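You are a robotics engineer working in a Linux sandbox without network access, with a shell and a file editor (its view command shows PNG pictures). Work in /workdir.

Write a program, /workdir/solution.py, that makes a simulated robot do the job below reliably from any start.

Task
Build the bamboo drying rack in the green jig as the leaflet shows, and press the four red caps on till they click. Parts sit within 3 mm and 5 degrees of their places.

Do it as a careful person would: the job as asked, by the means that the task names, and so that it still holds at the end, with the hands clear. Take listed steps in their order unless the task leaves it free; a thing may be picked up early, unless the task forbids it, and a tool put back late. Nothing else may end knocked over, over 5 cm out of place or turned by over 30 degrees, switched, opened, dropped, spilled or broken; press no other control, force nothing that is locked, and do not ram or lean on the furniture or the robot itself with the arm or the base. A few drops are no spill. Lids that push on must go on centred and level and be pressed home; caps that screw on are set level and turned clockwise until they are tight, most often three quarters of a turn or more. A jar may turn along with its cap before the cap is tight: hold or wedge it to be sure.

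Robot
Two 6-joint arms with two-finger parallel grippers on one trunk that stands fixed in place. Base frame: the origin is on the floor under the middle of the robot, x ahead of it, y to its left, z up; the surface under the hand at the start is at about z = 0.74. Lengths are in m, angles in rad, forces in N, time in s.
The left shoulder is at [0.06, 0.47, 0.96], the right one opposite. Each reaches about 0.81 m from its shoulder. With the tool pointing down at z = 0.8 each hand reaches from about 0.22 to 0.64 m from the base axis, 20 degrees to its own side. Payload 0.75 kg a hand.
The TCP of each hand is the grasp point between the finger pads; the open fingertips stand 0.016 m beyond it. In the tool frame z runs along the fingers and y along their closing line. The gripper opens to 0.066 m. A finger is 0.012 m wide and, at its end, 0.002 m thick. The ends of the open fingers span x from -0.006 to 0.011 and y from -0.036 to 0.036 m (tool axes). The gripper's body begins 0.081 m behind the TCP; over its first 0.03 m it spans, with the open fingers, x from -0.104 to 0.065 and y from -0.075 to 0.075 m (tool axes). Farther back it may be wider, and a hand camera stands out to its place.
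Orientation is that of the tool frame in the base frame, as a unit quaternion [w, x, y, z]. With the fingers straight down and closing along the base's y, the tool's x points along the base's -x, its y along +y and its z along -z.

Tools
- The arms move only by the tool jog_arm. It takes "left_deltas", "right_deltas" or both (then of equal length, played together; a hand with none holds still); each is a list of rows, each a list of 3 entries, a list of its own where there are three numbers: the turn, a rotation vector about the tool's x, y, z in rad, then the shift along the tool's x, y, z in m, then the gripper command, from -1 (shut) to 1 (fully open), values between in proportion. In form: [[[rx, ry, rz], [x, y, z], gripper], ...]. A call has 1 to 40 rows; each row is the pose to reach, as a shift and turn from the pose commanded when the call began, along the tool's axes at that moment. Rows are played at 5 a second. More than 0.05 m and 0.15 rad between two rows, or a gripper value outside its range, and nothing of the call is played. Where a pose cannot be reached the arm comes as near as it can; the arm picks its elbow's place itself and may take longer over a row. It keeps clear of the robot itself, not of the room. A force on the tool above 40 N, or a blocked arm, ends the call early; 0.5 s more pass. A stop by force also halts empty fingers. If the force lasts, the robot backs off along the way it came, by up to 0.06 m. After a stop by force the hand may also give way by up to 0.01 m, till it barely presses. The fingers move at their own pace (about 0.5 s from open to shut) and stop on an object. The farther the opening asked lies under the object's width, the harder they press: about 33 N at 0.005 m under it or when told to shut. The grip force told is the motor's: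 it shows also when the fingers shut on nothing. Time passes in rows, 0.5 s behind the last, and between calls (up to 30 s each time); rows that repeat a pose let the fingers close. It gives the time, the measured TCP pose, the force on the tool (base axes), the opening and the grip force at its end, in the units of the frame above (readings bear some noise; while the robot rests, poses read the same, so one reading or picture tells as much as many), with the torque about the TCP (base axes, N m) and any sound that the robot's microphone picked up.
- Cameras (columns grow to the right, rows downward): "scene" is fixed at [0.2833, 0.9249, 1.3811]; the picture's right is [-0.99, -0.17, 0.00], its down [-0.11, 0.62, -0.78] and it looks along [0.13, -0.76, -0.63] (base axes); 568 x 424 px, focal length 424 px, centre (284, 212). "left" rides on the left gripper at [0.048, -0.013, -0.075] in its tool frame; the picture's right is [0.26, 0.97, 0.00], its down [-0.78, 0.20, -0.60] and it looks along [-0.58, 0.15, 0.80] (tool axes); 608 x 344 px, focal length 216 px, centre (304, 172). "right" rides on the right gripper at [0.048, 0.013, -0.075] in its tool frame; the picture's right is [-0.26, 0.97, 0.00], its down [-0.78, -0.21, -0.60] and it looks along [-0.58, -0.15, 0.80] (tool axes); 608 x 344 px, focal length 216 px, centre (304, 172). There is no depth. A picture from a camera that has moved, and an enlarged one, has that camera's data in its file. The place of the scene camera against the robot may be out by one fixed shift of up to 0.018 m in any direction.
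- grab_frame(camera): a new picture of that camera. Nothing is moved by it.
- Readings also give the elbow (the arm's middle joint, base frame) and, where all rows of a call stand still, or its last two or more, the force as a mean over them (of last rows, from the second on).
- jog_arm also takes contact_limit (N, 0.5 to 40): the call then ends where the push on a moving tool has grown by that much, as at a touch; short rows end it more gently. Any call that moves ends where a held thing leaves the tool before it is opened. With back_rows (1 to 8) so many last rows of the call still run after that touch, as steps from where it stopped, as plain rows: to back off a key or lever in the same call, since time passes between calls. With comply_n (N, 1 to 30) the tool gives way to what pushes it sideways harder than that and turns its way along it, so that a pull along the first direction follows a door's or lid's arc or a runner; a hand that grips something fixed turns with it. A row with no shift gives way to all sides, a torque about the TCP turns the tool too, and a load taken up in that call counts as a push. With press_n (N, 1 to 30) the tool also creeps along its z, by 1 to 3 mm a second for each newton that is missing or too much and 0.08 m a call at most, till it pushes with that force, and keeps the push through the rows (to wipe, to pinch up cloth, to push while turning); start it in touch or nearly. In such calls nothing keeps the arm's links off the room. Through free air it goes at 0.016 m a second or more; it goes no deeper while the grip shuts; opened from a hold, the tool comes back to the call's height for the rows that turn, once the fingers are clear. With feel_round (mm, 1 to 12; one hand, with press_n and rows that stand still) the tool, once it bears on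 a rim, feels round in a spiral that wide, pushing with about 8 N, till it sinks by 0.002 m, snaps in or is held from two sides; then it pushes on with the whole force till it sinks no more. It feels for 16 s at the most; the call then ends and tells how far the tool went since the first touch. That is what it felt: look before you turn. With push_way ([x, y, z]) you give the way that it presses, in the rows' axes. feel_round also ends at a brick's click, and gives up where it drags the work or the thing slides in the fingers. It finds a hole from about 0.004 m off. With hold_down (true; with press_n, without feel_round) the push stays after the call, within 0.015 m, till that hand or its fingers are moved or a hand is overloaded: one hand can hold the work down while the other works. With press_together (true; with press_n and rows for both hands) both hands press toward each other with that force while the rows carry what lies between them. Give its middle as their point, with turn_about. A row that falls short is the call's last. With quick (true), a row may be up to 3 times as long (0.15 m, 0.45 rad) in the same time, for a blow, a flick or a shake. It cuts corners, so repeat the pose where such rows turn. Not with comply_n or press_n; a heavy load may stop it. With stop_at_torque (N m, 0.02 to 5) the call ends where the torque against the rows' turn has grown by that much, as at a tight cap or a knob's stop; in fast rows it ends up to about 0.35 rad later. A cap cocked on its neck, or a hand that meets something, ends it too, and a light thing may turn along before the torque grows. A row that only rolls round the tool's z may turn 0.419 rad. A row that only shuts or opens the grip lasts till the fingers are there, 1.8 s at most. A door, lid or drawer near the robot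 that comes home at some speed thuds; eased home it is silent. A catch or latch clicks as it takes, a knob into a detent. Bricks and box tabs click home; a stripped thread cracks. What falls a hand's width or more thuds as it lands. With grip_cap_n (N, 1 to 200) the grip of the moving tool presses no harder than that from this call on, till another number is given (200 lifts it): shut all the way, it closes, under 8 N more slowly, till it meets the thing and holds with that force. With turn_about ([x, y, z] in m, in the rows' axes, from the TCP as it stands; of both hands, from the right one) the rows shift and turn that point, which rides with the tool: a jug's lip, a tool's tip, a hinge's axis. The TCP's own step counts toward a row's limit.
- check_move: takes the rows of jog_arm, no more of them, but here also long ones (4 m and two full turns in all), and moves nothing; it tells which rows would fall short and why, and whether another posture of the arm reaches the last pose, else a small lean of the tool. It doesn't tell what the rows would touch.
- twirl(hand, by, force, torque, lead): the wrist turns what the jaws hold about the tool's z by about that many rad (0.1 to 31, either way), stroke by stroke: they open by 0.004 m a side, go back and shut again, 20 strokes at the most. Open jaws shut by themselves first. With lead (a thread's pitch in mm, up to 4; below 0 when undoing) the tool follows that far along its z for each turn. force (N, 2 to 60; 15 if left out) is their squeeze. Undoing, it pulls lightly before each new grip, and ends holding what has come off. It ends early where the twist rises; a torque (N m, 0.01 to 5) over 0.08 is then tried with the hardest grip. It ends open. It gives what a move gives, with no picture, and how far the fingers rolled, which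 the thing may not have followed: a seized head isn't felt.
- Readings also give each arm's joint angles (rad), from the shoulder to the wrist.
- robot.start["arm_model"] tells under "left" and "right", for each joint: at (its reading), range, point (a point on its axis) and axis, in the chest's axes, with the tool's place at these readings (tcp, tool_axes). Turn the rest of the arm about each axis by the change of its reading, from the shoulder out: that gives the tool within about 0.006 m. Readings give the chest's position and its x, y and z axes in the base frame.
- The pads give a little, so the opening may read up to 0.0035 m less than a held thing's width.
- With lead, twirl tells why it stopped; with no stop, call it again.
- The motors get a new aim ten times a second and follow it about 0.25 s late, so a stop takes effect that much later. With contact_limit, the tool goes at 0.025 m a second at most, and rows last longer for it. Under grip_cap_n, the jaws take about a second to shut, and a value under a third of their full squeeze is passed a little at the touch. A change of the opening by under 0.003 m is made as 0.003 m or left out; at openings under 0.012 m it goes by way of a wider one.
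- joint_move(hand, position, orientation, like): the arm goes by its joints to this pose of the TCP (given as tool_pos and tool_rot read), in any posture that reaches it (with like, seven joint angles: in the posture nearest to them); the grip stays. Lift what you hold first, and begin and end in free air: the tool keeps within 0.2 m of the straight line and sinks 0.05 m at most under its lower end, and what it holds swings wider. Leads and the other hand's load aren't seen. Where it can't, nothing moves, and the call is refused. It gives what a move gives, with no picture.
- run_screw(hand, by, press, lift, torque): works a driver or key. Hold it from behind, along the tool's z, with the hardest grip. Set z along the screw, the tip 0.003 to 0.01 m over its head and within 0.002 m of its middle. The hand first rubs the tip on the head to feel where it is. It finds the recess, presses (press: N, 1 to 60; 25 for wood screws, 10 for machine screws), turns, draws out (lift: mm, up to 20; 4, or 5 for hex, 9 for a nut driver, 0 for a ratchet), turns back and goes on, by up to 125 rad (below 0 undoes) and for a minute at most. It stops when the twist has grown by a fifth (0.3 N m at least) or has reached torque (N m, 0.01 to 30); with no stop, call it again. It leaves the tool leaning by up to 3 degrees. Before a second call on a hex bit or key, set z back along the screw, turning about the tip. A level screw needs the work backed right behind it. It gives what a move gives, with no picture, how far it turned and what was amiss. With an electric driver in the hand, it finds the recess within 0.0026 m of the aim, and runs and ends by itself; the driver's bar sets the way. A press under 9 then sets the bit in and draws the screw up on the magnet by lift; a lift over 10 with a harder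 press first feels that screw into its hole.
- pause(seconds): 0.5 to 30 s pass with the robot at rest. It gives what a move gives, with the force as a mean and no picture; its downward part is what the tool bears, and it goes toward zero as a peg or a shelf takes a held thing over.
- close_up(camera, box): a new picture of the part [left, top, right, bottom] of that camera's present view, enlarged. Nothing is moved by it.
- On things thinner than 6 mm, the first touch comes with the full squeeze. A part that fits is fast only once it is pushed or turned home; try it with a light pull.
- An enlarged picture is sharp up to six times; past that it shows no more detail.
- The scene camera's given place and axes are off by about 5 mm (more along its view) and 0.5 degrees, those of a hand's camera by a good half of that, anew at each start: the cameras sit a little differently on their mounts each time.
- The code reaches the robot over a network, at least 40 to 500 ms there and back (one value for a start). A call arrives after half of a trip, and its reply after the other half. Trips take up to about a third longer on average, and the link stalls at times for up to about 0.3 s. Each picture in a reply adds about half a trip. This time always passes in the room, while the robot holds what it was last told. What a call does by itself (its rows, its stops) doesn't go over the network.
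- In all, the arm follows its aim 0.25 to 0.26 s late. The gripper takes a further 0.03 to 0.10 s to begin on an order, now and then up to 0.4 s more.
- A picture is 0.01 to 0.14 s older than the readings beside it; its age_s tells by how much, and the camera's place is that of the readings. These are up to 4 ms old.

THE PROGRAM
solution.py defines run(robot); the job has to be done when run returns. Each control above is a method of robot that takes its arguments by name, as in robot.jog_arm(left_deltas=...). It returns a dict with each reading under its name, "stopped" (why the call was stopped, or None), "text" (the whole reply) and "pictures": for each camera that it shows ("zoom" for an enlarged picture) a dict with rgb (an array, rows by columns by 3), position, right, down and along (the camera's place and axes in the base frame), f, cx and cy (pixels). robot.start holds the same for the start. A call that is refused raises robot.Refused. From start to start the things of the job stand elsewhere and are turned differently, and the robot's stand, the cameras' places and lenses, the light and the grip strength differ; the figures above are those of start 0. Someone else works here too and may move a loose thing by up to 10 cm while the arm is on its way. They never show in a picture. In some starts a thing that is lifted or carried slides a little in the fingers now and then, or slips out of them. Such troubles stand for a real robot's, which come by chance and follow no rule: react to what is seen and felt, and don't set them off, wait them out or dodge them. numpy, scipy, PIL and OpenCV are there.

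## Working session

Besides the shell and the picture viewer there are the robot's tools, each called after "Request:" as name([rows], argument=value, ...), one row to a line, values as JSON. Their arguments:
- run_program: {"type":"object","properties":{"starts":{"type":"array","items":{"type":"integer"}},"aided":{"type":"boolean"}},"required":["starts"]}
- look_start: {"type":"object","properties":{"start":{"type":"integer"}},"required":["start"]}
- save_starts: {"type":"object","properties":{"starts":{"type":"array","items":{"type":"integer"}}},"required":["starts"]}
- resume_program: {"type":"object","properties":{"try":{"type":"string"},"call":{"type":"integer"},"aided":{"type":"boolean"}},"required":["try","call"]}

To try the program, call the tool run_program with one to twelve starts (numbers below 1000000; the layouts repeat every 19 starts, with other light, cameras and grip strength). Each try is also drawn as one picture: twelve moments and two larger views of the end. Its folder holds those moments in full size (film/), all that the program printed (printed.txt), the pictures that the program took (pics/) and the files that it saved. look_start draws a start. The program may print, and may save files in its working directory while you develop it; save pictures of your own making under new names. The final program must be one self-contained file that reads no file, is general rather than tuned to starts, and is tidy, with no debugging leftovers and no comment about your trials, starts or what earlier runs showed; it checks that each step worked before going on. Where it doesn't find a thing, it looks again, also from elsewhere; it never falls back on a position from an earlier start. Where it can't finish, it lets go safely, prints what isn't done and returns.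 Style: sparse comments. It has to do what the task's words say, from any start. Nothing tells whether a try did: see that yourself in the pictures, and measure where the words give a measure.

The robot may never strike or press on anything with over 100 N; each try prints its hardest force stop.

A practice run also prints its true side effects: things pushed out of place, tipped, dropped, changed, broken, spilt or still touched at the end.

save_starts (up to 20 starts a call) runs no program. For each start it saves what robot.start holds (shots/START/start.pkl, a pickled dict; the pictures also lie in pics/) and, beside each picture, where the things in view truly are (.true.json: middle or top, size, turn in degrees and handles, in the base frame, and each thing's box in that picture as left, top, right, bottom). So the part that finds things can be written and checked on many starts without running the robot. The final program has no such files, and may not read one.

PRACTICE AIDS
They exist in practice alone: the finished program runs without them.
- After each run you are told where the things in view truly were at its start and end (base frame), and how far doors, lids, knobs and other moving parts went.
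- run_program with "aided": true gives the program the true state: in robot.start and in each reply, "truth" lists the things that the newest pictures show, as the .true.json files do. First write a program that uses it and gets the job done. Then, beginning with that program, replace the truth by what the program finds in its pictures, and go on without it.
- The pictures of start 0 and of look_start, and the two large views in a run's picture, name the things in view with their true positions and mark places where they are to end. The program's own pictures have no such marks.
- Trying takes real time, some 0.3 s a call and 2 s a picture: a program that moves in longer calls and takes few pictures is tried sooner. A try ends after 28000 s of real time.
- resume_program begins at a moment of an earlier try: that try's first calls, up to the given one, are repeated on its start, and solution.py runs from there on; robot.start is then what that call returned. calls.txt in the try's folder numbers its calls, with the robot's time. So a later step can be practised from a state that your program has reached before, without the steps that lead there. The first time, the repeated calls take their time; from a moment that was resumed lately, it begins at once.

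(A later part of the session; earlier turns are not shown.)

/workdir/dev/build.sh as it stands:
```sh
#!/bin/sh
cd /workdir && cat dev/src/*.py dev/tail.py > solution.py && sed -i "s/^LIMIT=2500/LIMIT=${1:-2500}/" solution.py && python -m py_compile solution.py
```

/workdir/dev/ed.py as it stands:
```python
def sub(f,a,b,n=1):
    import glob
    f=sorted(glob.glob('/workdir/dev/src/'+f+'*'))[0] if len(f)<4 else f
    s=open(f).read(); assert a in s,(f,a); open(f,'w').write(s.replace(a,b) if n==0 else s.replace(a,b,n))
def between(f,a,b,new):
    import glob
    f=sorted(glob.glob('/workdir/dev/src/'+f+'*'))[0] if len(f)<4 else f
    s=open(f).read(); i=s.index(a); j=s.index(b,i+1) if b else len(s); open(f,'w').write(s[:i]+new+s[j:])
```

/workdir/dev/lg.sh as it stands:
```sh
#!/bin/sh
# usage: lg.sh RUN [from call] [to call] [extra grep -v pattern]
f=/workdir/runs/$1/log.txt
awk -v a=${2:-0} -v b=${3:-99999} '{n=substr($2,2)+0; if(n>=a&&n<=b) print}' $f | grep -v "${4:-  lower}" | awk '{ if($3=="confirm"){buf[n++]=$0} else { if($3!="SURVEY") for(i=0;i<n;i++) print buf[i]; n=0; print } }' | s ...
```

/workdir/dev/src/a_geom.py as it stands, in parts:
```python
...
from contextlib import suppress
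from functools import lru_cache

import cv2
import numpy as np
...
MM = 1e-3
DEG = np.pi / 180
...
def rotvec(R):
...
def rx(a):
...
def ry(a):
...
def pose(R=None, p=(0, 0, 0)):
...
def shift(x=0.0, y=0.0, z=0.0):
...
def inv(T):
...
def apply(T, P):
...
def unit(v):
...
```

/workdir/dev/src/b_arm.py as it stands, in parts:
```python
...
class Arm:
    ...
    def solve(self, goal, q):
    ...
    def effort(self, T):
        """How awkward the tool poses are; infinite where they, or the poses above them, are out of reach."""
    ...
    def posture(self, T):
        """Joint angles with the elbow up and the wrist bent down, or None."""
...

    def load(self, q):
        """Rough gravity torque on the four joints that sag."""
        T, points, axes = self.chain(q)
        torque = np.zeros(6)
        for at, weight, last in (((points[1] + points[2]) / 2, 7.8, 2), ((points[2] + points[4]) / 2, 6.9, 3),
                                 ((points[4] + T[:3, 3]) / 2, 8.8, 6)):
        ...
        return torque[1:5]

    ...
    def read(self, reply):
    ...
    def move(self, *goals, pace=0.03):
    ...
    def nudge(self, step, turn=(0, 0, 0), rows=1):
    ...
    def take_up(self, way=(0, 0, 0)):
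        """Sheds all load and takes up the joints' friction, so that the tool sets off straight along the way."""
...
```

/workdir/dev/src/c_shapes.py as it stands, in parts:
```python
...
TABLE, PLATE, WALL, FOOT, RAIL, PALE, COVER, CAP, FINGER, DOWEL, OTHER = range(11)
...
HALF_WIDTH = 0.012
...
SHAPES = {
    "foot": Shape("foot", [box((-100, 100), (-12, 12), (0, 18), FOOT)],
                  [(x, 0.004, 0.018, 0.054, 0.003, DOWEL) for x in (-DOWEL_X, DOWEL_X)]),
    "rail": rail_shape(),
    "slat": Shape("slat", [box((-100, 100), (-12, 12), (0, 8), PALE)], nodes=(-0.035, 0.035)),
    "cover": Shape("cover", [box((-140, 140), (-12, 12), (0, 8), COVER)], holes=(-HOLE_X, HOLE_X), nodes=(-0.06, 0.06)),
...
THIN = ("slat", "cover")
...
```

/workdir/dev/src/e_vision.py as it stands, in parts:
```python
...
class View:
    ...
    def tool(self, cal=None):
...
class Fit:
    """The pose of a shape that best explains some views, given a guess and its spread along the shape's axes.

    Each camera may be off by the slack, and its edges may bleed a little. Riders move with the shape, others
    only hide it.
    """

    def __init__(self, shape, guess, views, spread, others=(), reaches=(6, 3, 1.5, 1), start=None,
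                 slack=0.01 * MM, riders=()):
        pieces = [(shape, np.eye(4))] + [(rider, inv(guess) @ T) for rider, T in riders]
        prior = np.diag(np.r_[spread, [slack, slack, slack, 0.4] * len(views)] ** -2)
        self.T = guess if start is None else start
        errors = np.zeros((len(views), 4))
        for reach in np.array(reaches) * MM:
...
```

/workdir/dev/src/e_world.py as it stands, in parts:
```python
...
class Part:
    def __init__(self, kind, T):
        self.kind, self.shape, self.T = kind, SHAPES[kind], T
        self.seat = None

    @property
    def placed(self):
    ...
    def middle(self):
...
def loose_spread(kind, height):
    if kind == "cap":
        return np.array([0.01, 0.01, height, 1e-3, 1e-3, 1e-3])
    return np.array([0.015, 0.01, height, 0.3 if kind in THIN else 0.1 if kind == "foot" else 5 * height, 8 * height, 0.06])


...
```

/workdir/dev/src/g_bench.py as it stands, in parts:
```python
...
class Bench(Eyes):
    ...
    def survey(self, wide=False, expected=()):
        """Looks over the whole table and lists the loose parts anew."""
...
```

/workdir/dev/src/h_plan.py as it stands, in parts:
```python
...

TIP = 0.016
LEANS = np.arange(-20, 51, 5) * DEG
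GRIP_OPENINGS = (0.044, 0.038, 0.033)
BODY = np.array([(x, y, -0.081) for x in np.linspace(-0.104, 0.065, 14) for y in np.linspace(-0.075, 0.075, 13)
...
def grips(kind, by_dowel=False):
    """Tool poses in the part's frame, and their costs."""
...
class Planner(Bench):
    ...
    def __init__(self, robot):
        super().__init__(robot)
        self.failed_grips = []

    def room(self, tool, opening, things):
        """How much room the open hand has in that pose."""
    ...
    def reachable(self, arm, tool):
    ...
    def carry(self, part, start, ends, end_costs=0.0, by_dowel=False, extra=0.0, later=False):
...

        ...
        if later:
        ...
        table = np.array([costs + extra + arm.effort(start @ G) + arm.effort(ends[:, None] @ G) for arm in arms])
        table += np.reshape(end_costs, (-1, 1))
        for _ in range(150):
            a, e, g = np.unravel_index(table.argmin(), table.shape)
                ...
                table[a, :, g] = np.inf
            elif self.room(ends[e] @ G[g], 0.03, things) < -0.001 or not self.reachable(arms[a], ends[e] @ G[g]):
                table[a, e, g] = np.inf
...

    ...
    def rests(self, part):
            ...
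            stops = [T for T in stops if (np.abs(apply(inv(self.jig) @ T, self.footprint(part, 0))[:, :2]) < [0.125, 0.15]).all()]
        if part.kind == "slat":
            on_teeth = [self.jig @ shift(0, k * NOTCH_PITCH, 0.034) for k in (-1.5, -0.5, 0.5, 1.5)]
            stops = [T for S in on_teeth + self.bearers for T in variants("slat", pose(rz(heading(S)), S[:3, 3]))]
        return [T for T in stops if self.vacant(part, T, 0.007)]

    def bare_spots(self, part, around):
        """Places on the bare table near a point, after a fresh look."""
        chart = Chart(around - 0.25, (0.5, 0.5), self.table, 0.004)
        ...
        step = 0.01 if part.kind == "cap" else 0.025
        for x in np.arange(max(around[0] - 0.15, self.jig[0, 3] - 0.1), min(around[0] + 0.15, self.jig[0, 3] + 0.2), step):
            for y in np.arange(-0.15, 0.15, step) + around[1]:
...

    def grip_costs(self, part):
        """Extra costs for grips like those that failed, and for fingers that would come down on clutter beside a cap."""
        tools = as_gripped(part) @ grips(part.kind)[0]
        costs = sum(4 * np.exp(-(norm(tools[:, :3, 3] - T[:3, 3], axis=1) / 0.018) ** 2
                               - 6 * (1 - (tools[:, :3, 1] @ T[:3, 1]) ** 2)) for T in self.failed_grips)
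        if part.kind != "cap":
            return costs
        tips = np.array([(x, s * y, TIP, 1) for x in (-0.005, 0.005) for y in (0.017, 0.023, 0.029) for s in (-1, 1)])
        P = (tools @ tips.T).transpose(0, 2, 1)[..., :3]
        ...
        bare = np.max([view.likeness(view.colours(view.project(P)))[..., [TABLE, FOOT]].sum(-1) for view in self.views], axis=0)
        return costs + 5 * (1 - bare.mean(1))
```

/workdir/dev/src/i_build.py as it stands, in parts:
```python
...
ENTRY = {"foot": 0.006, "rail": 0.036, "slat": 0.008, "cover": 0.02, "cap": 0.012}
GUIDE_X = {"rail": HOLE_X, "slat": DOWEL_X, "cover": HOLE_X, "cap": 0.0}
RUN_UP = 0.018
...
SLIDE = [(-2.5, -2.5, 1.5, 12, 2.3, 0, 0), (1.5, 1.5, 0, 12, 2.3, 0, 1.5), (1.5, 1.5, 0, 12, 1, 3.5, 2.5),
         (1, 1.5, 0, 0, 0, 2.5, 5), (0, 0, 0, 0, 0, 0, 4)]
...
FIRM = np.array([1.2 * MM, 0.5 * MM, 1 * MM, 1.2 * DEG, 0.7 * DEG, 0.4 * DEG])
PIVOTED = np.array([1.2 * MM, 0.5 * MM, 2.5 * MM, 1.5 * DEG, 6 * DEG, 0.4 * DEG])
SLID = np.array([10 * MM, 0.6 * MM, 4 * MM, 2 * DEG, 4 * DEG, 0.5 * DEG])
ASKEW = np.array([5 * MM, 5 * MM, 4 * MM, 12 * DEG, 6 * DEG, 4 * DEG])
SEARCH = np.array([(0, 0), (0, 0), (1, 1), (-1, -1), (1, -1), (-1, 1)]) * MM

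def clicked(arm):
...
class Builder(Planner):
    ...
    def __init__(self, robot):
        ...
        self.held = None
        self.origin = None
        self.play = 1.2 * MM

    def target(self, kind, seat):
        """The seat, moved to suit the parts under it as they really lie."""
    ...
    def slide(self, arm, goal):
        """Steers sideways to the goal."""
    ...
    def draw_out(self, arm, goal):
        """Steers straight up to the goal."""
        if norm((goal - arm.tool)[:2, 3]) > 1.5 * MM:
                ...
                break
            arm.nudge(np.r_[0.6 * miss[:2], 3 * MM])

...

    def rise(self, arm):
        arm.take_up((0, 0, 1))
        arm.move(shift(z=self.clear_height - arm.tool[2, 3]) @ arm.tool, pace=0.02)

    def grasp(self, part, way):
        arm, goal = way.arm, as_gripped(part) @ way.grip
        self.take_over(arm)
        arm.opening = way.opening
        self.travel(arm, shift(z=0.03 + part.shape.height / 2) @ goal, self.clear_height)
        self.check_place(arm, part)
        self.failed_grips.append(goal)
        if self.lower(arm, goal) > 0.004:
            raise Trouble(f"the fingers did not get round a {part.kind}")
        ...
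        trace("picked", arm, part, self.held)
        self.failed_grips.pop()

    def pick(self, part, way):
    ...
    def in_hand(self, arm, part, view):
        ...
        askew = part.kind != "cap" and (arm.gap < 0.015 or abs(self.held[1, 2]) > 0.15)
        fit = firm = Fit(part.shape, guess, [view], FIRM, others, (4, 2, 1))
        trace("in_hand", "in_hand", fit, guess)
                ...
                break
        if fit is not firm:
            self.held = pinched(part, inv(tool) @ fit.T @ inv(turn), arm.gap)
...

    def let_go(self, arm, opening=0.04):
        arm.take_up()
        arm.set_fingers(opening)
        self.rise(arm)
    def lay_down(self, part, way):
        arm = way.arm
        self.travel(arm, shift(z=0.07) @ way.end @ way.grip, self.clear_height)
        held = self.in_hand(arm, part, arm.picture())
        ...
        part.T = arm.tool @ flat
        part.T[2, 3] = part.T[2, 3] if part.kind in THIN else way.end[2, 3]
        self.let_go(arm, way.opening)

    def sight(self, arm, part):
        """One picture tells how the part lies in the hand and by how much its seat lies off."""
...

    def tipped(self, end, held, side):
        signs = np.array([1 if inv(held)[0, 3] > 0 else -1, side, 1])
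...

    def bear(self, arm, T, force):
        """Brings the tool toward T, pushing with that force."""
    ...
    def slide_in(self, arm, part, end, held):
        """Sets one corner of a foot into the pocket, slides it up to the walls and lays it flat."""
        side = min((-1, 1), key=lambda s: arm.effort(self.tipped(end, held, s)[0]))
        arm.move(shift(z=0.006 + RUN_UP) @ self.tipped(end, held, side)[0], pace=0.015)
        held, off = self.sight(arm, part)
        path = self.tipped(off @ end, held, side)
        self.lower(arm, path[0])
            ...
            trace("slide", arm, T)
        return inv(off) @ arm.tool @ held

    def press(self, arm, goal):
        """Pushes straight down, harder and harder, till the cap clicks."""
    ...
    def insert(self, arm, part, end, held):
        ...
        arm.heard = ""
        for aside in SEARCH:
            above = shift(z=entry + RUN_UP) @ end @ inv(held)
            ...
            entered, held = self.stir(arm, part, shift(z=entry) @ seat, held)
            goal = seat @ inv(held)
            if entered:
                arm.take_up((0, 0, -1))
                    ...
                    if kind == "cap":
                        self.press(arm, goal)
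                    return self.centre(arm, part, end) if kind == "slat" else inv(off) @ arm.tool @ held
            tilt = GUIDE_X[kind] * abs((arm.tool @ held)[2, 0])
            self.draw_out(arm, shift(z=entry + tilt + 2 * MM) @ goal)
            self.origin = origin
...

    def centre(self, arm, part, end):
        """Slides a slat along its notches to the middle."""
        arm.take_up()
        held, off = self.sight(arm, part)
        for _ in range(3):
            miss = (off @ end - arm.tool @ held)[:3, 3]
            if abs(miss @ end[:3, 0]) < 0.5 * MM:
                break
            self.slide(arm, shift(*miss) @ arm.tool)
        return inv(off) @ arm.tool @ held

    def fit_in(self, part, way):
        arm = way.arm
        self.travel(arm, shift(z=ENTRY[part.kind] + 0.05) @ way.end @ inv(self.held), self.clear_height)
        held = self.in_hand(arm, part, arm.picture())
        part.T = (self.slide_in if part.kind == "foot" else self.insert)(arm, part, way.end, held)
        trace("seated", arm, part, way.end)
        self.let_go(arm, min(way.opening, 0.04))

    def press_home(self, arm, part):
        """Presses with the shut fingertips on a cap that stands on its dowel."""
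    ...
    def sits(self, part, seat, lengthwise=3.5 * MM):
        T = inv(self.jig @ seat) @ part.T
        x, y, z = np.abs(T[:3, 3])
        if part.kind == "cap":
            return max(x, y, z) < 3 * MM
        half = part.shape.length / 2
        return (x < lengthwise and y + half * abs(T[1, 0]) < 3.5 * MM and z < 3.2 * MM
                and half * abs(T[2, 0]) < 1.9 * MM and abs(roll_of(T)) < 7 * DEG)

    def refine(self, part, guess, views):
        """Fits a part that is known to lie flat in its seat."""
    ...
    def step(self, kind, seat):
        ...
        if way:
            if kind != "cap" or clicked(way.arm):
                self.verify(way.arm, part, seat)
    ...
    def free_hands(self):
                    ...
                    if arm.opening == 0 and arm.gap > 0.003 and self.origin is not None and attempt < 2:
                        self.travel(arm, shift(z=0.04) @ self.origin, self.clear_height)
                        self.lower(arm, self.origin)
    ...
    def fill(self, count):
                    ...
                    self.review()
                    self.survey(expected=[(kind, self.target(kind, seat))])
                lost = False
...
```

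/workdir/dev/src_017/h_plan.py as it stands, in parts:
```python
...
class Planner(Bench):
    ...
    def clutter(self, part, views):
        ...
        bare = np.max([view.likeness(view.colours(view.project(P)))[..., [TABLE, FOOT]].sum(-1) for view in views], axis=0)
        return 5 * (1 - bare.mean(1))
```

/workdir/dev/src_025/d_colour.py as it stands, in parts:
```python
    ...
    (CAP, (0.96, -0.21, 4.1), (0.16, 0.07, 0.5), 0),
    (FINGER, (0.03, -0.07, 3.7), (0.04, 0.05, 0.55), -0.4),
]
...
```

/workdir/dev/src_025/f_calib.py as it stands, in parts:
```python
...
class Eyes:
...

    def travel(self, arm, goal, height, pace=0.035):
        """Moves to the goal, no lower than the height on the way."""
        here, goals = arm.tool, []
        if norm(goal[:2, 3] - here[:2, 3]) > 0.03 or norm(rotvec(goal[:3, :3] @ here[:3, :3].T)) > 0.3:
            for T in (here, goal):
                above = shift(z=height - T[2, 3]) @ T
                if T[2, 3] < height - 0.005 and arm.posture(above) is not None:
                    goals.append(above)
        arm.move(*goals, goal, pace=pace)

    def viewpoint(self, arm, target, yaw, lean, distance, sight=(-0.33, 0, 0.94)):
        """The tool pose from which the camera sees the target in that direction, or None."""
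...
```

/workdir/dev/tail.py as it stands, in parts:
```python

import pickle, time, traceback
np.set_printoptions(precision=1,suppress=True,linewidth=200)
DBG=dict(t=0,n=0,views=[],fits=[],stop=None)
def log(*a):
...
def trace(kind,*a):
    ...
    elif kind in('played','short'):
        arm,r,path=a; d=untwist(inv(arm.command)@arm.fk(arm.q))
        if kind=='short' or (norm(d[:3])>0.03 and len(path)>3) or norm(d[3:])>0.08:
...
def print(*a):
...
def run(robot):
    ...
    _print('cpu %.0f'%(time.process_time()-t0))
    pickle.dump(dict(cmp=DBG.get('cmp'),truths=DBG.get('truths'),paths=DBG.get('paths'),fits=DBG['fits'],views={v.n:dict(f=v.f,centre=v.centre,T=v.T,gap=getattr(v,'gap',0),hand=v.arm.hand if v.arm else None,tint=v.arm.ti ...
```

```bash
cd /workdir; python - <<'E'
import pickle,numpy as np
d=pickle.load(open('runs/026_start2/dbg.pkl','rb'))
J=np.array([.41,.215,.752])
for n in list(range(395,416)):
    print(n,[(name.split()[-1][:4],((np.array(c)-J)*1e3).round().astype(int).tolist(),y) for name,c,y,t in d['truths'].get(n,[]) if ('foot' in name and c[1]>.25) or ('rail' in name and c[2]>.76)])
E
dev/lg.sh 026_start2 396 416 XXX | cut -c1-130
```

```text
395 [('rail', [74, 2, 50], -90.0), ('foot', [-1, 123, 27], 90.0)]
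396 [('rail', [74, 2, 50], -90.0), ('foot', [-1, 123, 27], 90.0)]
397 [('rail', [75, 2, 50], -90.0), ('foot', [0, 123, 27], 90.0)]
398 [('rail', [75, 1, 50], -90.0), ('foot', [0, 122, 27], 90.0)]
399 [('rail', [76, 1, 50], -90.0), ('foot', [0, 122, 27], 90.0)]
400 [('rail', [76, 1, 50], -90.0), ('foot', [1, 122, 27], 90.0)]
401 [('rail', [76, 1, 50], -90.0), ('foot', [1, 122, 27], 90.0)]
402 [('rail', [77, 0, 50], -89.0), ('foot', [1, 121, 27], 90.0)]
403 [('rail', [78, 1, 52], -89.0), ('foot', [1, 122, 28], 90.0)]
404 [('rail', [78, 1, 53], -89.0), ('foot', [0, 122, 29], 90.0)]
405 [('rail', [77, 0, 55], -89.0), ('foot', [1, 121, 28], 90.0)]
406 [('rail', [77, 1, 56], -89.0), ('foot', [0, 121, 28], 90.0)]
407 [('rail', [77, 1, 59], -89.0), ('foot', [0, 122, 30], 90.0)]
408 [('rail', [76, -3, 65], -89.0), ('foot', [0, 120, 31], 88.0)]
409 [('rail', [75, -2, 67], -89.0), ('foot', [0, 121, 33], 88.0)]
410 [('rail', [75, -2, 71], -89.0), ('foot', [0, 121, 31], 88.0)]
411 [('rail', [64, 200, 50], -6.0), ('foot', [-47, 158, 30], 128.0)]
412 [('rail', [62, 199, 43], -6.0), ('foot', [-47, 159, 30], 128.0)]
413 [('rail', [62, 200, 39], -5.0), ('foot', [-47, 159, 30], 128.0)]
414 [('rail', [62, 200, 39], -5.0), ('foot', [-47, 159, 30], 128.0)]
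415 [('rail', [62, 200, 39], -5.0), ('foot', [-47, 159, 30], 128.0)]
#396 in_hand fit 219 [-0. -0.2 -1. ] mm [0.2 -1.3 0.8] deg share 0.66 n 76
#396 LOOSE 1 fit 220 [1. -0.3 -1.3] mm [-0.2 -5.8 0.1] deg share 0.82 n 81
#396 PECK rail high end left 3.9
#397 lower [1.1 -2.1 20.6] [0.0, 0.0, 0.0] lag 1.3 free 1.0 F [-1.8 0.4 1.2]
#398 lower [0.6 -1.4 19.9] [0.0, 0.0, 0.0] lag 2.0 free 1.0 F [-8.5 6.4 0.9]
#399 lower [0.4 -1.3 20. ] [0.0, 0.0, 0.0] lag 2.0 free 1.0 F [-7.9 6.7 0.7]
#400 lower [-0.3 -0.8 20.3] [0.0, 0.0, 0.0] lag 1.6 free 1.0 F [-7.9 8.8 -0.4]
#401 lower [-0.3 -0.8 20.3] [0.0, 0.0, 0.0] lag 1.6 free 1.0 F [-7.2 6.7 0.5]
#402 lower [-0.8 -0.5 20.3] [0.0, 0.0, 0.0] lag 1.6 free 1.0 F [-9.2 7.9 0.8]
#403 lower [-1.9 -0.9 18.3] [0.0, 0.0, 0.0] lag -10.0 free 0.0 F [-2.8 2.7 -5.1]
#404 lower [-1.9 -1. 17.6] [0.0, 0.0, 0.0] lag -12.2 free 0.0 F [-0.1 0.7 -4.1]
#405 lower [-1.5 -0.6 15.4] [0.0, 0.0, 0.0] lag -13.1 free 0.0 F [10. -7.1 -4.9]
#406 lower [-1.7 -0.6 13.9] [0.0, 0.0, 0.0] lag -14.6 free 0.0 F [9.1 -6.2 -6.2]
#407 lower [-1.6 -0.8 11.6] [0.0, 0.0, 0.0] lag -15.3 free 0.0 F [9.7 -6.8 -5.7]
#408 lower [-0. 2.4 5.5] [0.0, 0.0, 0.0] lag -12.1 free 0.0 F [10. -7.1 -4.6]
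#409 lower [0.7 2.1 3.3] [0.0, 0.0, 0.0] lag -12.9 free 0.0 F [9.6 -7.8 -4.7]
#410 lower [1.1 1.5 -0.6] [0.0, 0.0, 0.0] lag -12.0 free 0.0 F [9.2 -7.2 -4.2]
#410 PRINT Trouble: a rail did not go in.
#411 lower [-2.9 2.7 -45. ] [0.66, 0.57, 0.3] lag 5.0 free 3.6 F [0.7 -0.3 3.9]
#412 lower [-0.9 3.1 -39.1] [0.59, 0.28, 0.07] lag 5.1 free 3.6 F [-0.3 0.5 4.1]
#413 lower [-1.2 2.8 -35.4] [0.28, 0.3, -0.15] lag 7.5 free 4.1 F [0.1 0.3 8.7]
```

```bash
cd /workdir; python dev/show.py 026_start4 592; cat > /tmp/e1.py <<'E'
exec(open('dev/ed.py').read())
# travel with waypoints pulled in
between('f_','    def travel(','    def viewpoint','''    def travel(self, arm, goal, height, pace=0.035):
        """Moves to the goal, no lower than the height on the way."""
        here, goals = arm.tool, []
        if norm(goal[:2, 3] - here[:2, 3]) > 0.03 or norm(rotvec(goal[:3, :3] @ here[:3, :3].T)) > 0.3:
            goals = [arm.raised(T, height) for T in (here, goal) if T[2, 3] < height - 0.005]
        arm.move(*goals, goal, pace=pace)

''')
sub('b_','''    def load(self, q):''','''    def raised(self, T, height):
        """The pose above T at that height, or as near to it as the arm reaches."""
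        out = unit((T[:3, 3] - self.shoulder) * [1, 1, 0])
        for aside in (0, -0.01, 0.01, -0.02, 0.02, -0.04, 0.04):
            above = shift(*out[:2] * aside, height - T[2, 3]) @ T
            if self.posture(above) is not None:
                return above
        return T

    def load(self, q):''')
# fit about a pivot
sub('e_vision.py' if 0 else '/workdir/dev/src/e_vision.py','''slack=0.01 * MM, riders=()):''','''slack=0.01 * MM, riders=(), pivot=(0, 0, 0)):''')
sub('/workdir/dev/src/e_vision.py','''        self.T = guess if start is None else start
''','''        lever = np.eye(len(prior))
        lever[:3, 3:6] = np.cross(np.eye(3), pivot).T
        prior = lever.T @ prior @ lever
        self.T = guess if start is None else start
''')
sub('/workdir/dev/src/e_vision.py','''    Each camera may be off by the slack, and its edges may bleed a little. Riders move with the shape, others
    only hide it.''','''    The spread is that of the pivot. Each camera may be off by the slack, and its edges may bleed a little.
    Riders move with the shape, others only hide it.''')
sub('i_','''PIVOTED = np.array([1.2 * MM, 0.5 * MM, 2.5 * MM, 1.5 * DEG, 6 * DEG, 0.4 * DEG])''','''PIVOTED = np.array([1.2 * MM, 0.5 * MM, 1.2 * MM, 1.2 * DEG, 6 * DEG, 0.4 * DEG])''')
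between('i_','''        fit = firm = Fit(''','''        if fit is not firm''','''        pivot = apply(inv(guess) @ tool, [0, 0, 0.011])
        fit = firm = Fit(part.shape, guess, [view], FIRM, others, (4, 2, 1), pivot=pivot)
        trace("in_hand", "in_hand", fit, guess)
        for spread, x, gain in ((ASKEW if askew else PIVOTED, 0, 0.05), *((SLID, x, 0.2) for x in (0, -0.008, 0.008))):
            if fit.share + gain > 0.98:
                break
            loose = Fit(part.shape, guess, [view], spread, others, (12, 8, 4, 2, 1), guess @ shift(x), pivot=pivot)
            trace("in_hand", "   try %.0f" % (spread[0] * 1e3), loose, guess)
            if loose.share > fit.share + gain and loose.support > fit.support + 4:
                fit = loose
                trace("in_hand", "LOOSE %.0f" % (spread[0] * 1e3), fit, guess)
''')
# carrying height
sub('i_','''        self.origin = None
        self.play =''','''        self.origin = None
        self.search = cycle(SEARCH)
        self.play =''')
sub('a_','from functools import lru_cache\n','from functools import lru_cache\nfrom itertools import cycle\n')
sub('i_','SEARCH = np.array([(0, 0), (0, 0), (1, 1), (-1, -1), (1, -1), (-1, 1)]) * MM','SEARCH = np.array([(0, 0), (1, 1), (-1, -1), (0, 0), (1, -1), (-1, 1)]) * MM')
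sub('i_','for aside in SEARCH:','for aside in (np.zeros(2), next(self.search), next(self.search)):')
sub('i_','''    def rise(self, arm):
        arm.take_up((0, 0, 1))
        arm.move(shift(z=self.clear_height - arm.tool[2, 3]) @ arm.tool, pace=0.02)
''','''    def rise(self, arm):
        arm.take_up((0, 0, 1))
        arm.move(shift(z=0.03) @ arm.tool, arm.raised(arm.tool, self.clear_height), pace=0.02)

    def bring(self, arm, goal):
        """Carries what the hand holds to the goal, well above the dowels; a foot held by its dowel hangs low."""
        self.travel(arm, goal, self.clear_height + (0.055 if 0.003 < arm.gap < 0.015 else 0.015))
''')
sub('i_','self.travel(arm, shift(z=0.07) @ way.end @ way.grip, self.clear_height)','self.bring(arm, shift(z=0.07) @ way.end @ way.grip)')
sub('i_','self.travel(arm, shift(z=ENTRY[part.kind] + 0.05) @ way.end @ inv(self.held), self.clear_height)','self.bring(arm, shift(z=ENTRY[part.kind] + 0.05) @ way.end @ inv(self.held))')
sub('i_','self.travel(arm, shift(z=0.04) @ self.origin, self.clear_height)','self.bring(arm, shift(z=0.04) @ self.origin)')
# foot corner chosen once
between('i_','    def tipped(','    def bear(','''    def tipped(self, end, held, signs):
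        corner = signs * [SHAPES["foot"].length / 2, HALF_WIDTH, 0]
        return [end @ shift(*corner + signs * at * MM) @ pose(ry(signs[0] * pitch * DEG) @ rx(-signs[1] * roll * DEG))
                @ shift(*-corner) @ inv(held) for *at, roll, pitch, _, _ in SLIDE]

''')
sub('i_','''        side = min((-1, 1), key=lambda s: arm.effort(self.tipped(end, held, s)[0]))
        arm.move(shift(z=0.006 + RUN_UP) @ self.tipped(end, held, side)[0], pace=0.015)''','''        corners = [np.array([1 if inv(held)[0, 3] > 0 else -1, side, 1]) for side in (-1, 1)]
        corner = min(corners, key=lambda signs: arm.effort(self.tipped(end, held, signs)[0]))
        arm.move(shift(z=0.006 + RUN_UP) @ self.tipped(end, held, corner)[0], pace=0.015)''')
sub('i_','self.tipped(off @ end, held, side)','self.tipped(off @ end, held, corner)')
# draw_out levels the part
sub('i_','''        """Steers straight up to the goal."""''','''        """Steers straight up to the goal, turning evenly on the way."""''')
sub('i_','''            arm.nudge(np.r_[0.6 * miss[:2], 3 * MM])''','''            turn = rotvec(goal[:3, :3] @ arm.tool[:3, :3].T)
            arm.nudge(np.r_[0.6 * miss[:2], 3 * MM], turn * min(0.5, 4 * MM / miss[2]))''')
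sub('i_','''            tilt = GUIDE_X[kind] * abs((arm.tool @ held)[2, 0])
            self.draw_out(arm, shift(z=entry + tilt + 2 * MM) @ goal)''','''            self.draw_out(arm, shift(z=entry + 6 * MM) @ goal)''')
# cover released a little above its seat
sub('i_','''            goal = seat @ inv(held)
            if entered:''','''            goal = shift(z=2 * MM * (kind == "cover")) @ seat @ inv(held)
            if entered:''')
# centre sheds its load before it judges
between('i_','    def centre(','    def fit_in(','''    def centre(self, arm, part, end):
        """Slides a slat along its notches to the middle."""
        held, off = self.sight(arm, part)
        for left in range(4, -1, -1):
            arm.take_up()
            miss = (off @ end - arm.tool @ held)[:3, 3]
            trace("lower", arm, miss, np.zeros(3), 2)
            if not left or abs(miss @ end[:3, 0]) < 0.7 * MM:
                break
            self.slide(arm, shift(*miss) @ arm.tool)
        return inv(off) @ arm.tool @ held

''')
sub('i_','''    def let_go(self, arm, opening=0.04):
        arm.take_up()
''','''    def let_go(self, arm, opening):
''')
sub('i_','''        part.T[2, 3] = part.T[2, 3] if part.kind in THIN else way.end[2, 3]
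''','''        part.T[2, 3] = part.T[2, 3] if part.kind in THIN else way.end[2, 3]
        arm.take_up()
''')
sub('i_','''        trace("seated", arm, part, way.end)
''','''        if part.kind == "slat":
            part.T = self.centre(arm, part, way.end)
        else:
            arm.take_up()
        part.clicked = clicked(arm)
        trace("seated", arm, part, way.end)
''')
sub('i_','return self.centre(arm, part, end) if kind == "slat" else inv(off) @ arm.tool @ held','return inv(off) @ arm.tool @ held')
sub('e_world.py' if 0 else '/workdir/dev/src/e_world.py','        self.seat = None\n','        self.seat = None\n        self.clicked = False\n')
sub('i_','''            if kind == "cap":
                self.press_home(arm, part)''','''            if kind == "cap" and not part.clicked:
                self.press_home(arm, part)''')
sub('i_','''        self.press(arm, goal)
        self.rise(arm)''','''        part.clicked = self.press(arm, goal)
        self.rise(arm)''')
sub('i_','if kind != "cap" or clicked(way.arm):','if kind != "cap" or part.clicked:')
between('i_','''        x, y, z = np.abs(T[:3, 3])''','    def refine(','''        x, y, z = np.abs(T[:3, 3])
        if part.kind == "cap":
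            return max(x, y, z) < 3 * MM
        half = part.shape.length / 2
        highest = T[2, 3] + half * abs(T[2, 0]) + HALF_WIDTH * abs(T[2, 1])
        return x < lengthwise and max(y + half * abs(T[1, 0]), z, highest) < 3.5 * MM

''')
# fill
sub('i_','''                    self.survey(expected=[(kind, self.target(kind, seat))])''','''                    self.survey(expected=[(kind, self.jig @ seat)])''')
# poses that failed count against both ends
sub('h_','        self.failed_grips = []\n','''        self.failed = []

    def doubt(self, tools):
        """Extra costs for tool poses like those in which something went wrong."""
        return sum(4 * np.exp(-(norm(tools[..., :3, 3] - T[:3, 3], axis=-1) / 0.018) ** 2
                              - 6 * (1 - (tools[..., :3, 1] @ T[:3, 1]) ** 2)) for T in self.failed)
''')
sub('h_','''        table += np.reshape(end_costs, (-1, 1))
''','''        table += np.reshape(end_costs, (-1, 1)) + self.doubt(start @ G) + self.doubt(ends[:, None] @ G)
        rolls = [pose(rx(a)) for a in ((-TIPPING, TIPPING) if part.kind == "foot" and not by_dowel else (0,))]
''')
sub('h_','''            elif self.room(ends[e] @ G[g], 0.03, things) < -0.001 or not self.reachable(arms[a], ends[e] @ G[g]):''',
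'''            elif (self.room(ends[e] @ G[g], 0.03, things) < -0.001
                  or not all(self.reachable(arms[a], ends[e] @ roll @ G[g]) for roll in rolls)):''')
sub('h_','TIP = 0.016\n','TIP = 0.016\nTIPPING = 12 * DEG\n')
between('h_','    def grip_costs(','        tips = np','''    def grip_costs(self, part):
        """Extra costs for fingers that would come down on clutter beside a cap."""
        if part.kind != "cap":
            return 0.0
        tools = part.T @ grips("cap")[0]
''')
sub('h_','return costs + 5 * (1 - bare.mean(1))','return 5 * (1 - bare.mean(1))')
sub('i_','        self.failed_grips.append(goal)\n','        self.failed.append(goal)\n')
sub('i_','''        self.failed_grips.pop()
''','''        self.failed[-1] = way.end @ way.grip
''')
sub('i_','''    def let_go(self, arm, opening):
''','''    def let_go(self, arm, opening):
        self.failed.pop()
''')
sub('h_','max(around[0] - 0.15, self.jig[0, 3] - 0.1)','max(around[0] - 0.15, self.jig[0, 3] - 0.05)')
sub('/workdir/dev/tail.py',"""        arm,r,path=a; d=""","""        arm,r,path=a; DBG.setdefault('joints',[]).append((DBG['n'],arm.hand,arm.solve(arm.command,arm.q)[0],arm.q,arm.trail.copy(),arm.load(arm.q),arm.gap,sys._getframe(2).f_code.co_name+'/'+sys._getframe(3).f_code.co_name+'/'+sys._getframe(4).f_code.co_name,arm.tool)); d=""")
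sub('/workdir/dev/tail.py','import pickle, time, traceback','import pickle, time, traceback, sys')
sub('/workdir/dev/tail.py',"dict(cmp=","dict(joints=DBG.get('joints'),cmp=")
E
python /tmp/e1.py && dev/build.sh && (python dev/t_plan.py 0 0 1 2 3 4 5 6 7 8 & python dev/t_plan.py 0 9 10 11 12 13 14 15 16 17 18; wait) | sed 's/ sl:[^ ]*//g'
```

```text
9 fo:l30 fo:r35dl ca:r25 [3s]
0 fo:l30l ca:r25l ca:r25 [3s]
10 fo:r40l ca:r30l ca:r30 [2s]
1 fo:r30 fo:l30dl ca:r25l ca:r25 [3s]
2 fo:r45dl ca:l25 ca:l30 ca:r40 ca:r25 [1s]
11 fo:l25 ca:r30l ca:r25 [5s]
3 fo:l25 fo:r40dl ca:r25 [3s]
4 ca:l50 ca:r40 [1s]
12 fo:l25 ca:r35l ca:r25 [3s]
5 fo:r30 fo:ldl ca:l35 ca:r25 ca:r35 [2s]
6 ca:l30 ca:r45l ca:r25 ca:r35 [2s]
13 fo:l30dl fo:r25dl ca:r35l ca:r30 [5s]
7 fo:l25dl fo:r35dl ca:r40l ca:r25 [4s]
14 fo:l25 fo:r35l ca:l30 ca:r25 ca:r40 [3s]
15 fo:l30dl ca:l25 ca:l45 ca:r40 [2s]
8 fo:l35l ca:l35 [4s]
16 fo:r35l ca:r40l ca:r25 ca:r25 [3s]
17 fo:l35l ca:r35l [5s]
18 fetch(0.65,0.09)l35 fo:r35dl fo:l30dl ca:r40l ca:r40 [5s]
```

View /workdir/pics/a.png

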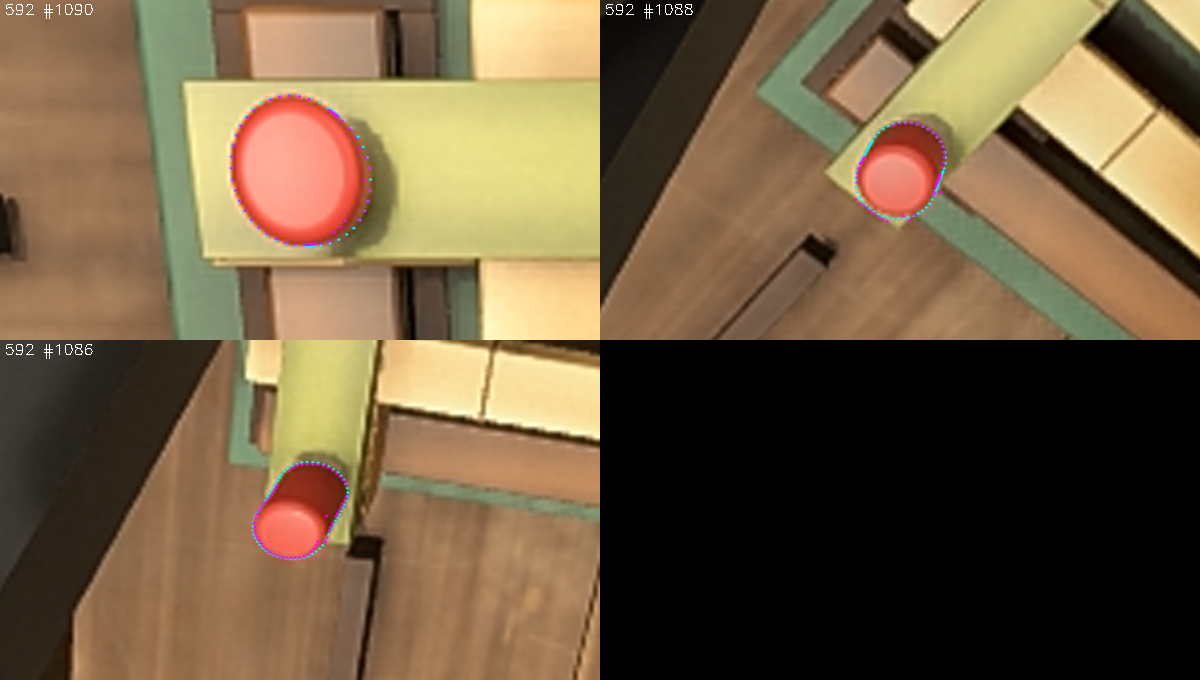

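```bash
cd /workdir; python - <<'E'
from PIL import Image; import numpy as np
a=np.array(Image.open('pics/a.png').convert('RGB')).astype(float)+8
for x,y in((295,170),(897,185),(290,530),(260,170)):
    c=a[y,x]; print(c-8,np.log(c[0]/c[1]).round(2),np.log(c[2]/c[1]).round(2),np.log(c[1]).round(2))
exec(open('dev/ed.py').read())
sub('d_','''    (FINGER, (0.03''','''    (CAP, (0.58, -0.1, 4.95), (0.13, 0.04, 0.16), -0.5),
    (FINGER, (0.03''')
E
dev/build.sh
```

```text
[254. 166. 146.] 0.41 -0.12 5.16
[238. 134. 116.] 0.55 -0.14 4.96
[250. 121. 102.] 0.69 -0.16 4.86
[255. 171. 151.] 0.38 -0.12 5.19
```

Request:
run_program(starts=[2,6,11,18], aided=true)

```text
start 2: the program ran to its end; ended at 1447 s after 1041 calls; force stops 0; side effects: none; picture: runs/027_start2/film.png
truly, at the start (base frame, m): dowelled foot middle [0.599, 0.233, 0.767], turned 171.0 degrees; notched rail middle [0.468, 0.417, 0.748], turned -5.0 degrees; green cover strip middle [0.435, 0.537, 0.756], turned 0.0 degrees; dowelled foot middle [0.682, -0.181, 0.767], turned 3.0 degrees; notched rail middle [0.409, 0.479, 0.748], turned -4.0 degrees; green cover strip middle [0.436, 0.579, 0.756], turned -1.0 degrees; bamboo slat middle [0.422, 0.023, 0.756], turned -4.0 degrees; bamboo slat middle [0.416, -0.039, 0.756], turned 1.0 degrees; bamboo slat middle [0.385, -0.092, 0.756], turned 2.0 degrees; bamboo slat middle [0.424, -0.154, 0.756], turned 6.0 degrees; bamboo slat middle [0.424, -0.212, 0.756], turned -4.0 degrees; dowel cap middle [0.62, 0.076, 0.749], turned -52.0 degrees; dowel cap middle [0.452, -0.287, 0.749], turned 157.0 degrees; dowel cap middle [0.559, -0.191, 0.749], turned -11.0 degrees; dowel cap middle [0.574, 0.101, 0.749], turned 41.0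 degrees; red cracker pack middle [0.36, -0.325, 0.75], turned -2.0 degrees
truly, at the end (base frame, m): dowelled foot middle [0.409, 0.092, 0.779], turned -90.0 degrees; notched rail middle [0.485, 0.214, 0.778], turned -90.0 degrees; green cover strip middle [0.484, 0.214, 0.79], turned -90.0 degrees; dowelled foot middle [0.41, 0.336, 0.779], turned 90.0 degrees; notched rail middle [0.335, 0.214, 0.778], turned -91.0 degrees; green cover strip middle [0.335, 0.214, 0.79], turned -91.0 degrees; bamboo slat middle [0.411, 0.298, 0.782], turned 0.0 degrees; bamboo slat middle [0.411, 0.256, 0.782], turned 0.0 degrees; bamboo slat middle [0.41, 0.214, 0.782], turned 0.0 degrees; bamboo slat middle [0.411, 0.172, 0.782], turned 0.0 degrees; bamboo slat middle [0.411, 0.13, 0.782], turned 0.0 degrees; dowel cap middle [0.335, 0.336, 0.803], turned -7.0 degrees; dowel cap middle [0.334, 0.092, 0.803], turned 141.0 degrees; dowel cap middle [0.484, 0.092, 0.803], turned 4.0 degrees; dowel cap middle [0.485, 0.336, 0.803], turned 54.0 degrees; yellow cracker pack middle [0.36, -0.415, 0.75], turned 2.0 degrees
cpu 84

start 6: the program ran to its end; ended at 1410 s after 976 calls; force stops 0; side effects: none; picture: runs/027_start6/film.png
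truly, at the start (base frame, m): dowelled foot middle [0.51, 0.135, 0.767], turned 10.0 degrees; notched rail middle [0.394, 0.365, 0.748], turned 0.0 degrees; green cover strip middle [0.415, 0.469, 0.756], turned 1.0 degrees; dowelled foot middle [0.601, 0.265, 0.767], turned 165.0 degrees; notched rail middle [0.383, 0.417, 0.748], turned 1.0 degrees; green cover strip middle [0.419, 0.538, 0.756], turned 11.0 degrees; bamboo slat middle [0.399, -0.028, 0.754], turned -3.0 degrees; bamboo slat middle [0.36, -0.077, 0.756], turned -2.0 degrees; bamboo slat middle [0.469, -0.154, 0.752], turned 3.0 degrees; bamboo slat middle [0.359, -0.216, 0.756], turned -1.0 degrees; bamboo slat middle [0.438, -0.287, 0.752], turned -4.0 degrees; dowel cap middle [0.619, -0.077, 0.749], turned 89.0 degrees; dowel cap middle [0.492, -0.225, 0.749], turned -139.0 degrees; dowel cap middle [0.61, 0.075, 0.749], turned -43.0 degrees; dowel cap middle [0.627, -0.026, 0.749], turned 143.0 degrees; red cracker pack middle [0.31, -0.375, 0.75], turned -2.0 degrees
truly, at the end (base frame, m): dowelled foot middle [0.359, 0.043, 0.779], turned 90.0 degrees; notched rail middle [0.284, 0.165, 0.778], turned -90.0 degrees; green cover strip middle [0.285, 0.165, 0.79], turned -90.0 degrees; dowelled foot middle [0.359, 0.287, 0.779], turned -90.0 degrees; notched rail middle [0.434, 0.164, 0.778], turned -90.0 degrees; green cover strip middle [0.434, 0.164, 0.79], turned -90.0 degrees; bamboo slat middle [0.36, 0.248, 0.782], turned 0.0 degrees; bamboo slat middle [0.359, 0.206, 0.782], turned 0.0 degrees; bamboo slat middle [0.36, 0.165, 0.782], turned 0.0 degrees; bamboo slat middle [0.36, 0.123, 0.782], turned 0.0 degrees; bamboo slat middle [0.36, 0.081, 0.782], turned 0.0 degrees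; dowel cap middle [0.284, 0.043, 0.803], turned 119.0 degrees; dowel cap middle [0.434, 0.043, 0.803], turned -79.0 degrees; dowel cap middle [0.434, 0.287, 0.803], turned 3.0 degrees; dowel cap middle [0.284, 0.287, 0.803], turned 142.0 degrees; yellow cracker pack middle [0.31, -0.465, 0.75], turned 2.0 degrees
cpu 78

start 11: the program ran to its end; ended at 2293 s after 1460 calls; force stops 0; side effects: none; picture: runs/027_start11/film.png
truly, at the start (base frame, m): dowelled foot middle [0.633, 0.24, 0.767], turned -175.0 degrees; notched rail middle [0.41, 0.32, 0.748], turned -3.0 degrees; green cover strip middle [0.435, 0.437, 0.756], turned 0.0 degrees; dowelled foot middle [0.563, 0.126, 0.767], turned 180.0 degrees; notched rail middle [0.41, 0.38, 0.748], turned -5.0 degrees; green cover strip middle [0.436, 0.491, 0.756], turned 4.0 degrees; bamboo slat middle [0.405, -0.092, 0.756], turned 0.0 degrees; bamboo slat middle [0.386, -0.149, 0.756], turned 5.0 degrees; bamboo slat middle [0.405, -0.2, 0.756], turned 0.0 degrees; bamboo slat middle [0.402, -0.266, 0.756], turned 0.0 degrees; bamboo slat middle [0.38, -0.312, 0.756], turned 2.0 degrees; dowel cap middle [0.628, -0.124, 0.749], turned -136.0 degrees; dowel cap middle [0.47, -0.05, 0.749], turned -128.0 degrees; dowel cap middle [0.583, -0.199, 0.749], turned -103.0 degrees; dowel cap middle [0.597, -0.263, 0.749], turned 68.0 degrees; red cracker pack middle [0.36, -0.425, 0.75], turned -2.0 degrees
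truly, at the end (base frame, m): dowelled foot middle [0.409, 0.236, 0.779], turned -90.0 degrees; notched rail middle [0.335, 0.114, 0.778], turned -90.0 degrees; green cover strip middle [0.334, 0.115, 0.79], turned -90.0 degrees; dowelled foot middle [0.409, -0.007, 0.779], turned -90.0 degrees; notched rail middle [0.484, 0.114, 0.778], turned -90.0 degrees; green cover strip middle [0.484, 0.114, 0.79], turned -90.0 degrees; bamboo slat middle [0.41, 0.198, 0.782], turned 0.0 degrees; bamboo slat middle [0.408, 0.156, 0.782], turned 0.0 degrees; bamboo slat middle [0.409, 0.115, 0.782], turned 0.0 degrees; bamboo slat middle [0.409, 0.073, 0.782], turned 0.0 degrees; bamboo slat middle [0.408, 0.031, 0.782], turned 0.0 degrees; dowel cap middle [0.334, 0.237, 0.803], turned -89.0 degrees; dowel cap middle [0.484, 0.236, 0.803], turned -129.0 degrees; dowel cap middle [0.484, -0.008, 0.803], turned -43.0 degrees; dowel cap middle [0.334, -0.007, 0.803], turned 120.0 degrees; yellow cracker pack middle [0.36, -0.515, 0.75], turned 2.0 degrees
260 Trouble: a pose is out of reach.
745 Trouble: the left arm stopped.
cpu 133

start 18: the program ran to its end; ended at 1734 s after 1271 calls; force stops 0; side effects: none; picture: runs/027_start18/film.png
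truly, at the start (base frame, m): dowelled foot middle [0.679, 0.225, 0.767], turned -9.0 degrees; notched rail middle [0.455, 0.362, 0.748], turned -5.0 degrees; green cover strip middle [0.482, 0.47, 0.756], turned -4.0 degrees; dowelled foot middle [0.609, -0.055, 0.767], turned -4.0 degrees; notched rail middle [0.48, 0.417, 0.748], turned -1.0 degrees; green cover strip middle [0.511, 0.584, 0.744], turned -6.0 degrees; bamboo slat middle [0.439, -0.039, 0.756], turned -6.0 degrees; bamboo slat middle [0.441, -0.092, 0.756], turned 2.0 degrees; bamboo slat middle [0.449, -0.149, 0.756], turned 2.0 degrees; bamboo slat middle [0.479, -0.202, 0.756], turned 0.0 degrees; bamboo slat middle [0.47, -0.267, 0.756], turned 1.0 degrees; dowel cap middle [0.653, 0.089, 0.749], turned 77.0 degrees; dowel cap middle [0.63, -0.321, 0.749], turned -66.0 degrees; dowel cap middle [0.639, -0.372, 0.749], turned -104.0 degrees; dowel cap middle [0.716, -0.189, 0.749], turned -35.0 degrees; red cracker pack middle [0.41, -0.375, 0.75], turned -2.0 degrees
truly, at the end (base frame, m): dowelled foot middle [0.459, 0.287, 0.779], turned 90.0 degrees; notched rail middle [0.385, 0.165, 0.778], turned -90.0 degrees; green cover strip middle [0.534, 0.165, 0.79], turned -90.0 degrees; dowelled foot middle [0.459, 0.043, 0.779], turned 90.0 degrees; notched rail middle [0.535, 0.165, 0.778], turned -90.0 degrees; green cover strip middle [0.384, 0.164, 0.79], turned -90.0 degrees; bamboo slat middle [0.459, 0.248, 0.782], turned 0.0 degrees; bamboo slat middle [0.459, 0.207, 0.782], turned 0.0 degrees; bamboo slat middle [0.459, 0.165, 0.782], turned 0.0 degrees; bamboo slat middle [0.459, 0.123, 0.782], turned 0.0 degrees; bamboo slat middle [0.458, 0.081, 0.782], turned 0.0 degrees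; dowel cap middle [0.534, 0.288, 0.803], turned 55.0 degrees; dowel cap middle [0.534, 0.043, 0.803], turned -7.0 degrees; dowel cap middle [0.384, 0.042, 0.803], turned -58.0 degrees; dowel cap middle [0.384, 0.287, 0.803], turned -19.0 degrees; yellow cracker pack middle [0.41, -0.465, 0.75], turned 2.0 degrees
cpu 109
```

```bash
cd /workdir; cp -r dev/src dev/src_027; cat > dev/ev.sh <<'E'
#!/bin/sh
# unusual events of runs
for r in "$@"; do echo "== $r"; /workdir/dev/lg.sh $r 0 9000 | grep -E "PRINT|VERIFY .* False|LOOSE (10|5)|TEXT stopped|SURVEY|press .*gap 0.0 $" | sed "s/SURVEY {.*'foot': \(.\), 'rail': \(.\), 'slat': \(.\), 'cover': \(.\), 'cap': \(.\)}/SURVEY \1\2\3\4\5/; s/the commanded.*//; s/ roll.*pitch.*//; s/ mm .* deg//" | cut -c1-100 | awk '{printf "%s | ", $0} END{print ""}'
awk '/ anchor /{a++} /PECK .* stirred/{n++} /PECK .* in left/{printf "%s%d ", substr($4,1,2), n; n=0} END{print ""}' /workdir/runs/$r/log.txt; done
E
chmod +x dev/ev.sh; dev/ev.sh 027_start2 027_start6 027_start11 027_start18
```

```text
== 027_start2
#74 SURVEY 22524 | #136 LOOSE 5 fit 103 [0.2 8.4 -1.8] share 0.82 n 133 | #706 VERIFY slat False [1.1 0.9 -0. ] yaw -0.2 | #716 VERIFY slat False [1.2 1.1 0.2] yaw -0.2 | 
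ra1 ra2 sl2 sl1 sl2 sl2 sl1 co2 co2 ca3 ca6 ca1 ca2 
== 027_start6
#74 SURVEY 22524 | 
ra1 ra2 sl1 sl1 sl2 sl1 sl1 co2 co3 ca3 ca3 ca2 ca2 
== 027_start11
#74 SURVEY 22524 | #150 PRINT Trouble: a pose is out of reach. | #179 SURVEY 12524 | #184 VERIFY foot False [2.9 -0.7 5.4] yaw 0.4 | #202 LOOSE 5 fit 145 [0.4 3.4 -4.8] share 0.84 n 69 | #477 TEXT stopped in row 5 (left hand): the held thing left the tool;  | #477 PRINT Trouble: the left arm stopped. | #485 VERIFY rail False [0.2 -0.8 -4.2] yaw 179.8 | #506 SURVEY 01524 | #566 VERIFY slat False [4. -0.1 -1.1] yaw -0.2 | #570 VERIFY slat False [4. -0.1 -1.2] yaw -0.2 | #605 VERIFY slat False [2.9 0.8 -0.3] yaw -0.3 | #609 VERIFY slat False [2.4 0.9 -0.2] yaw -0.2 | #933 VERIFY slat False [1.3 -0.5 -0.2] yaw -0.5 | #944 VERIFY slat False [1.5 -0.4 -0.1] yaw -0.3 | #948 VERIFY slat False [1.7 -0.1 0. ] yaw -0.4 | #1315 press [-0.3 1.4 -0.8] lag 5.6 F [5.9 -3.4 3.9] gap 0.0  | #1431 VERIFY slat False [-0.7 2. 3.9] yaw -0.0 | #1431 VERIFY slat False [-2.1 -0.1 -0.1] yaw -0.1 | #1449 VERIFY slat False [-1.4 -0.5 -0.2] yaw 0.0 | 
ra5 ra1 ra9 sl1 sl1 sl2 sl1 sl1 co2 co1 co2 ca2 ca3 ca3 ca2 
== 027_start18
#74 SURVEY 22524 | #144 LOOSE 5 fit 89 [0.8 -3.6 -3.5] share 0.76 n 165 | #201 VERIFY foot False [-0.5 1.9 3.2] yaw -179.6 | #205 VERIFY foot False [-0.4 1.9 3.1] yaw -179.6 | #223 LOOSE 5 fit 117 [3. 1.5 -8.4] share 0.67 n 62 | #309 LOOSE 10 fit 145 [0.2 -2.7 4.8] share 0.99 n 140 | #1039 press [0.2 -0.7 5.3] lag 11.1 F [0.7 -0.3 9. ] gap 0.0  | #1240 VERIFY slat False [-2.2 -0.8 0.1] yaw 0.3 | #1250 VERIFY slat False [-2.2 -0.7 0. ] yaw 0.3 | #1260 VERIFY slat False [-2.1 -0.7 0. ] yaw 0.3 | 
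ra2 ra2 sl1 sl1 sl1 sl1 sl1 co1 co2 ca3 ca3 ca2 ca2 
```

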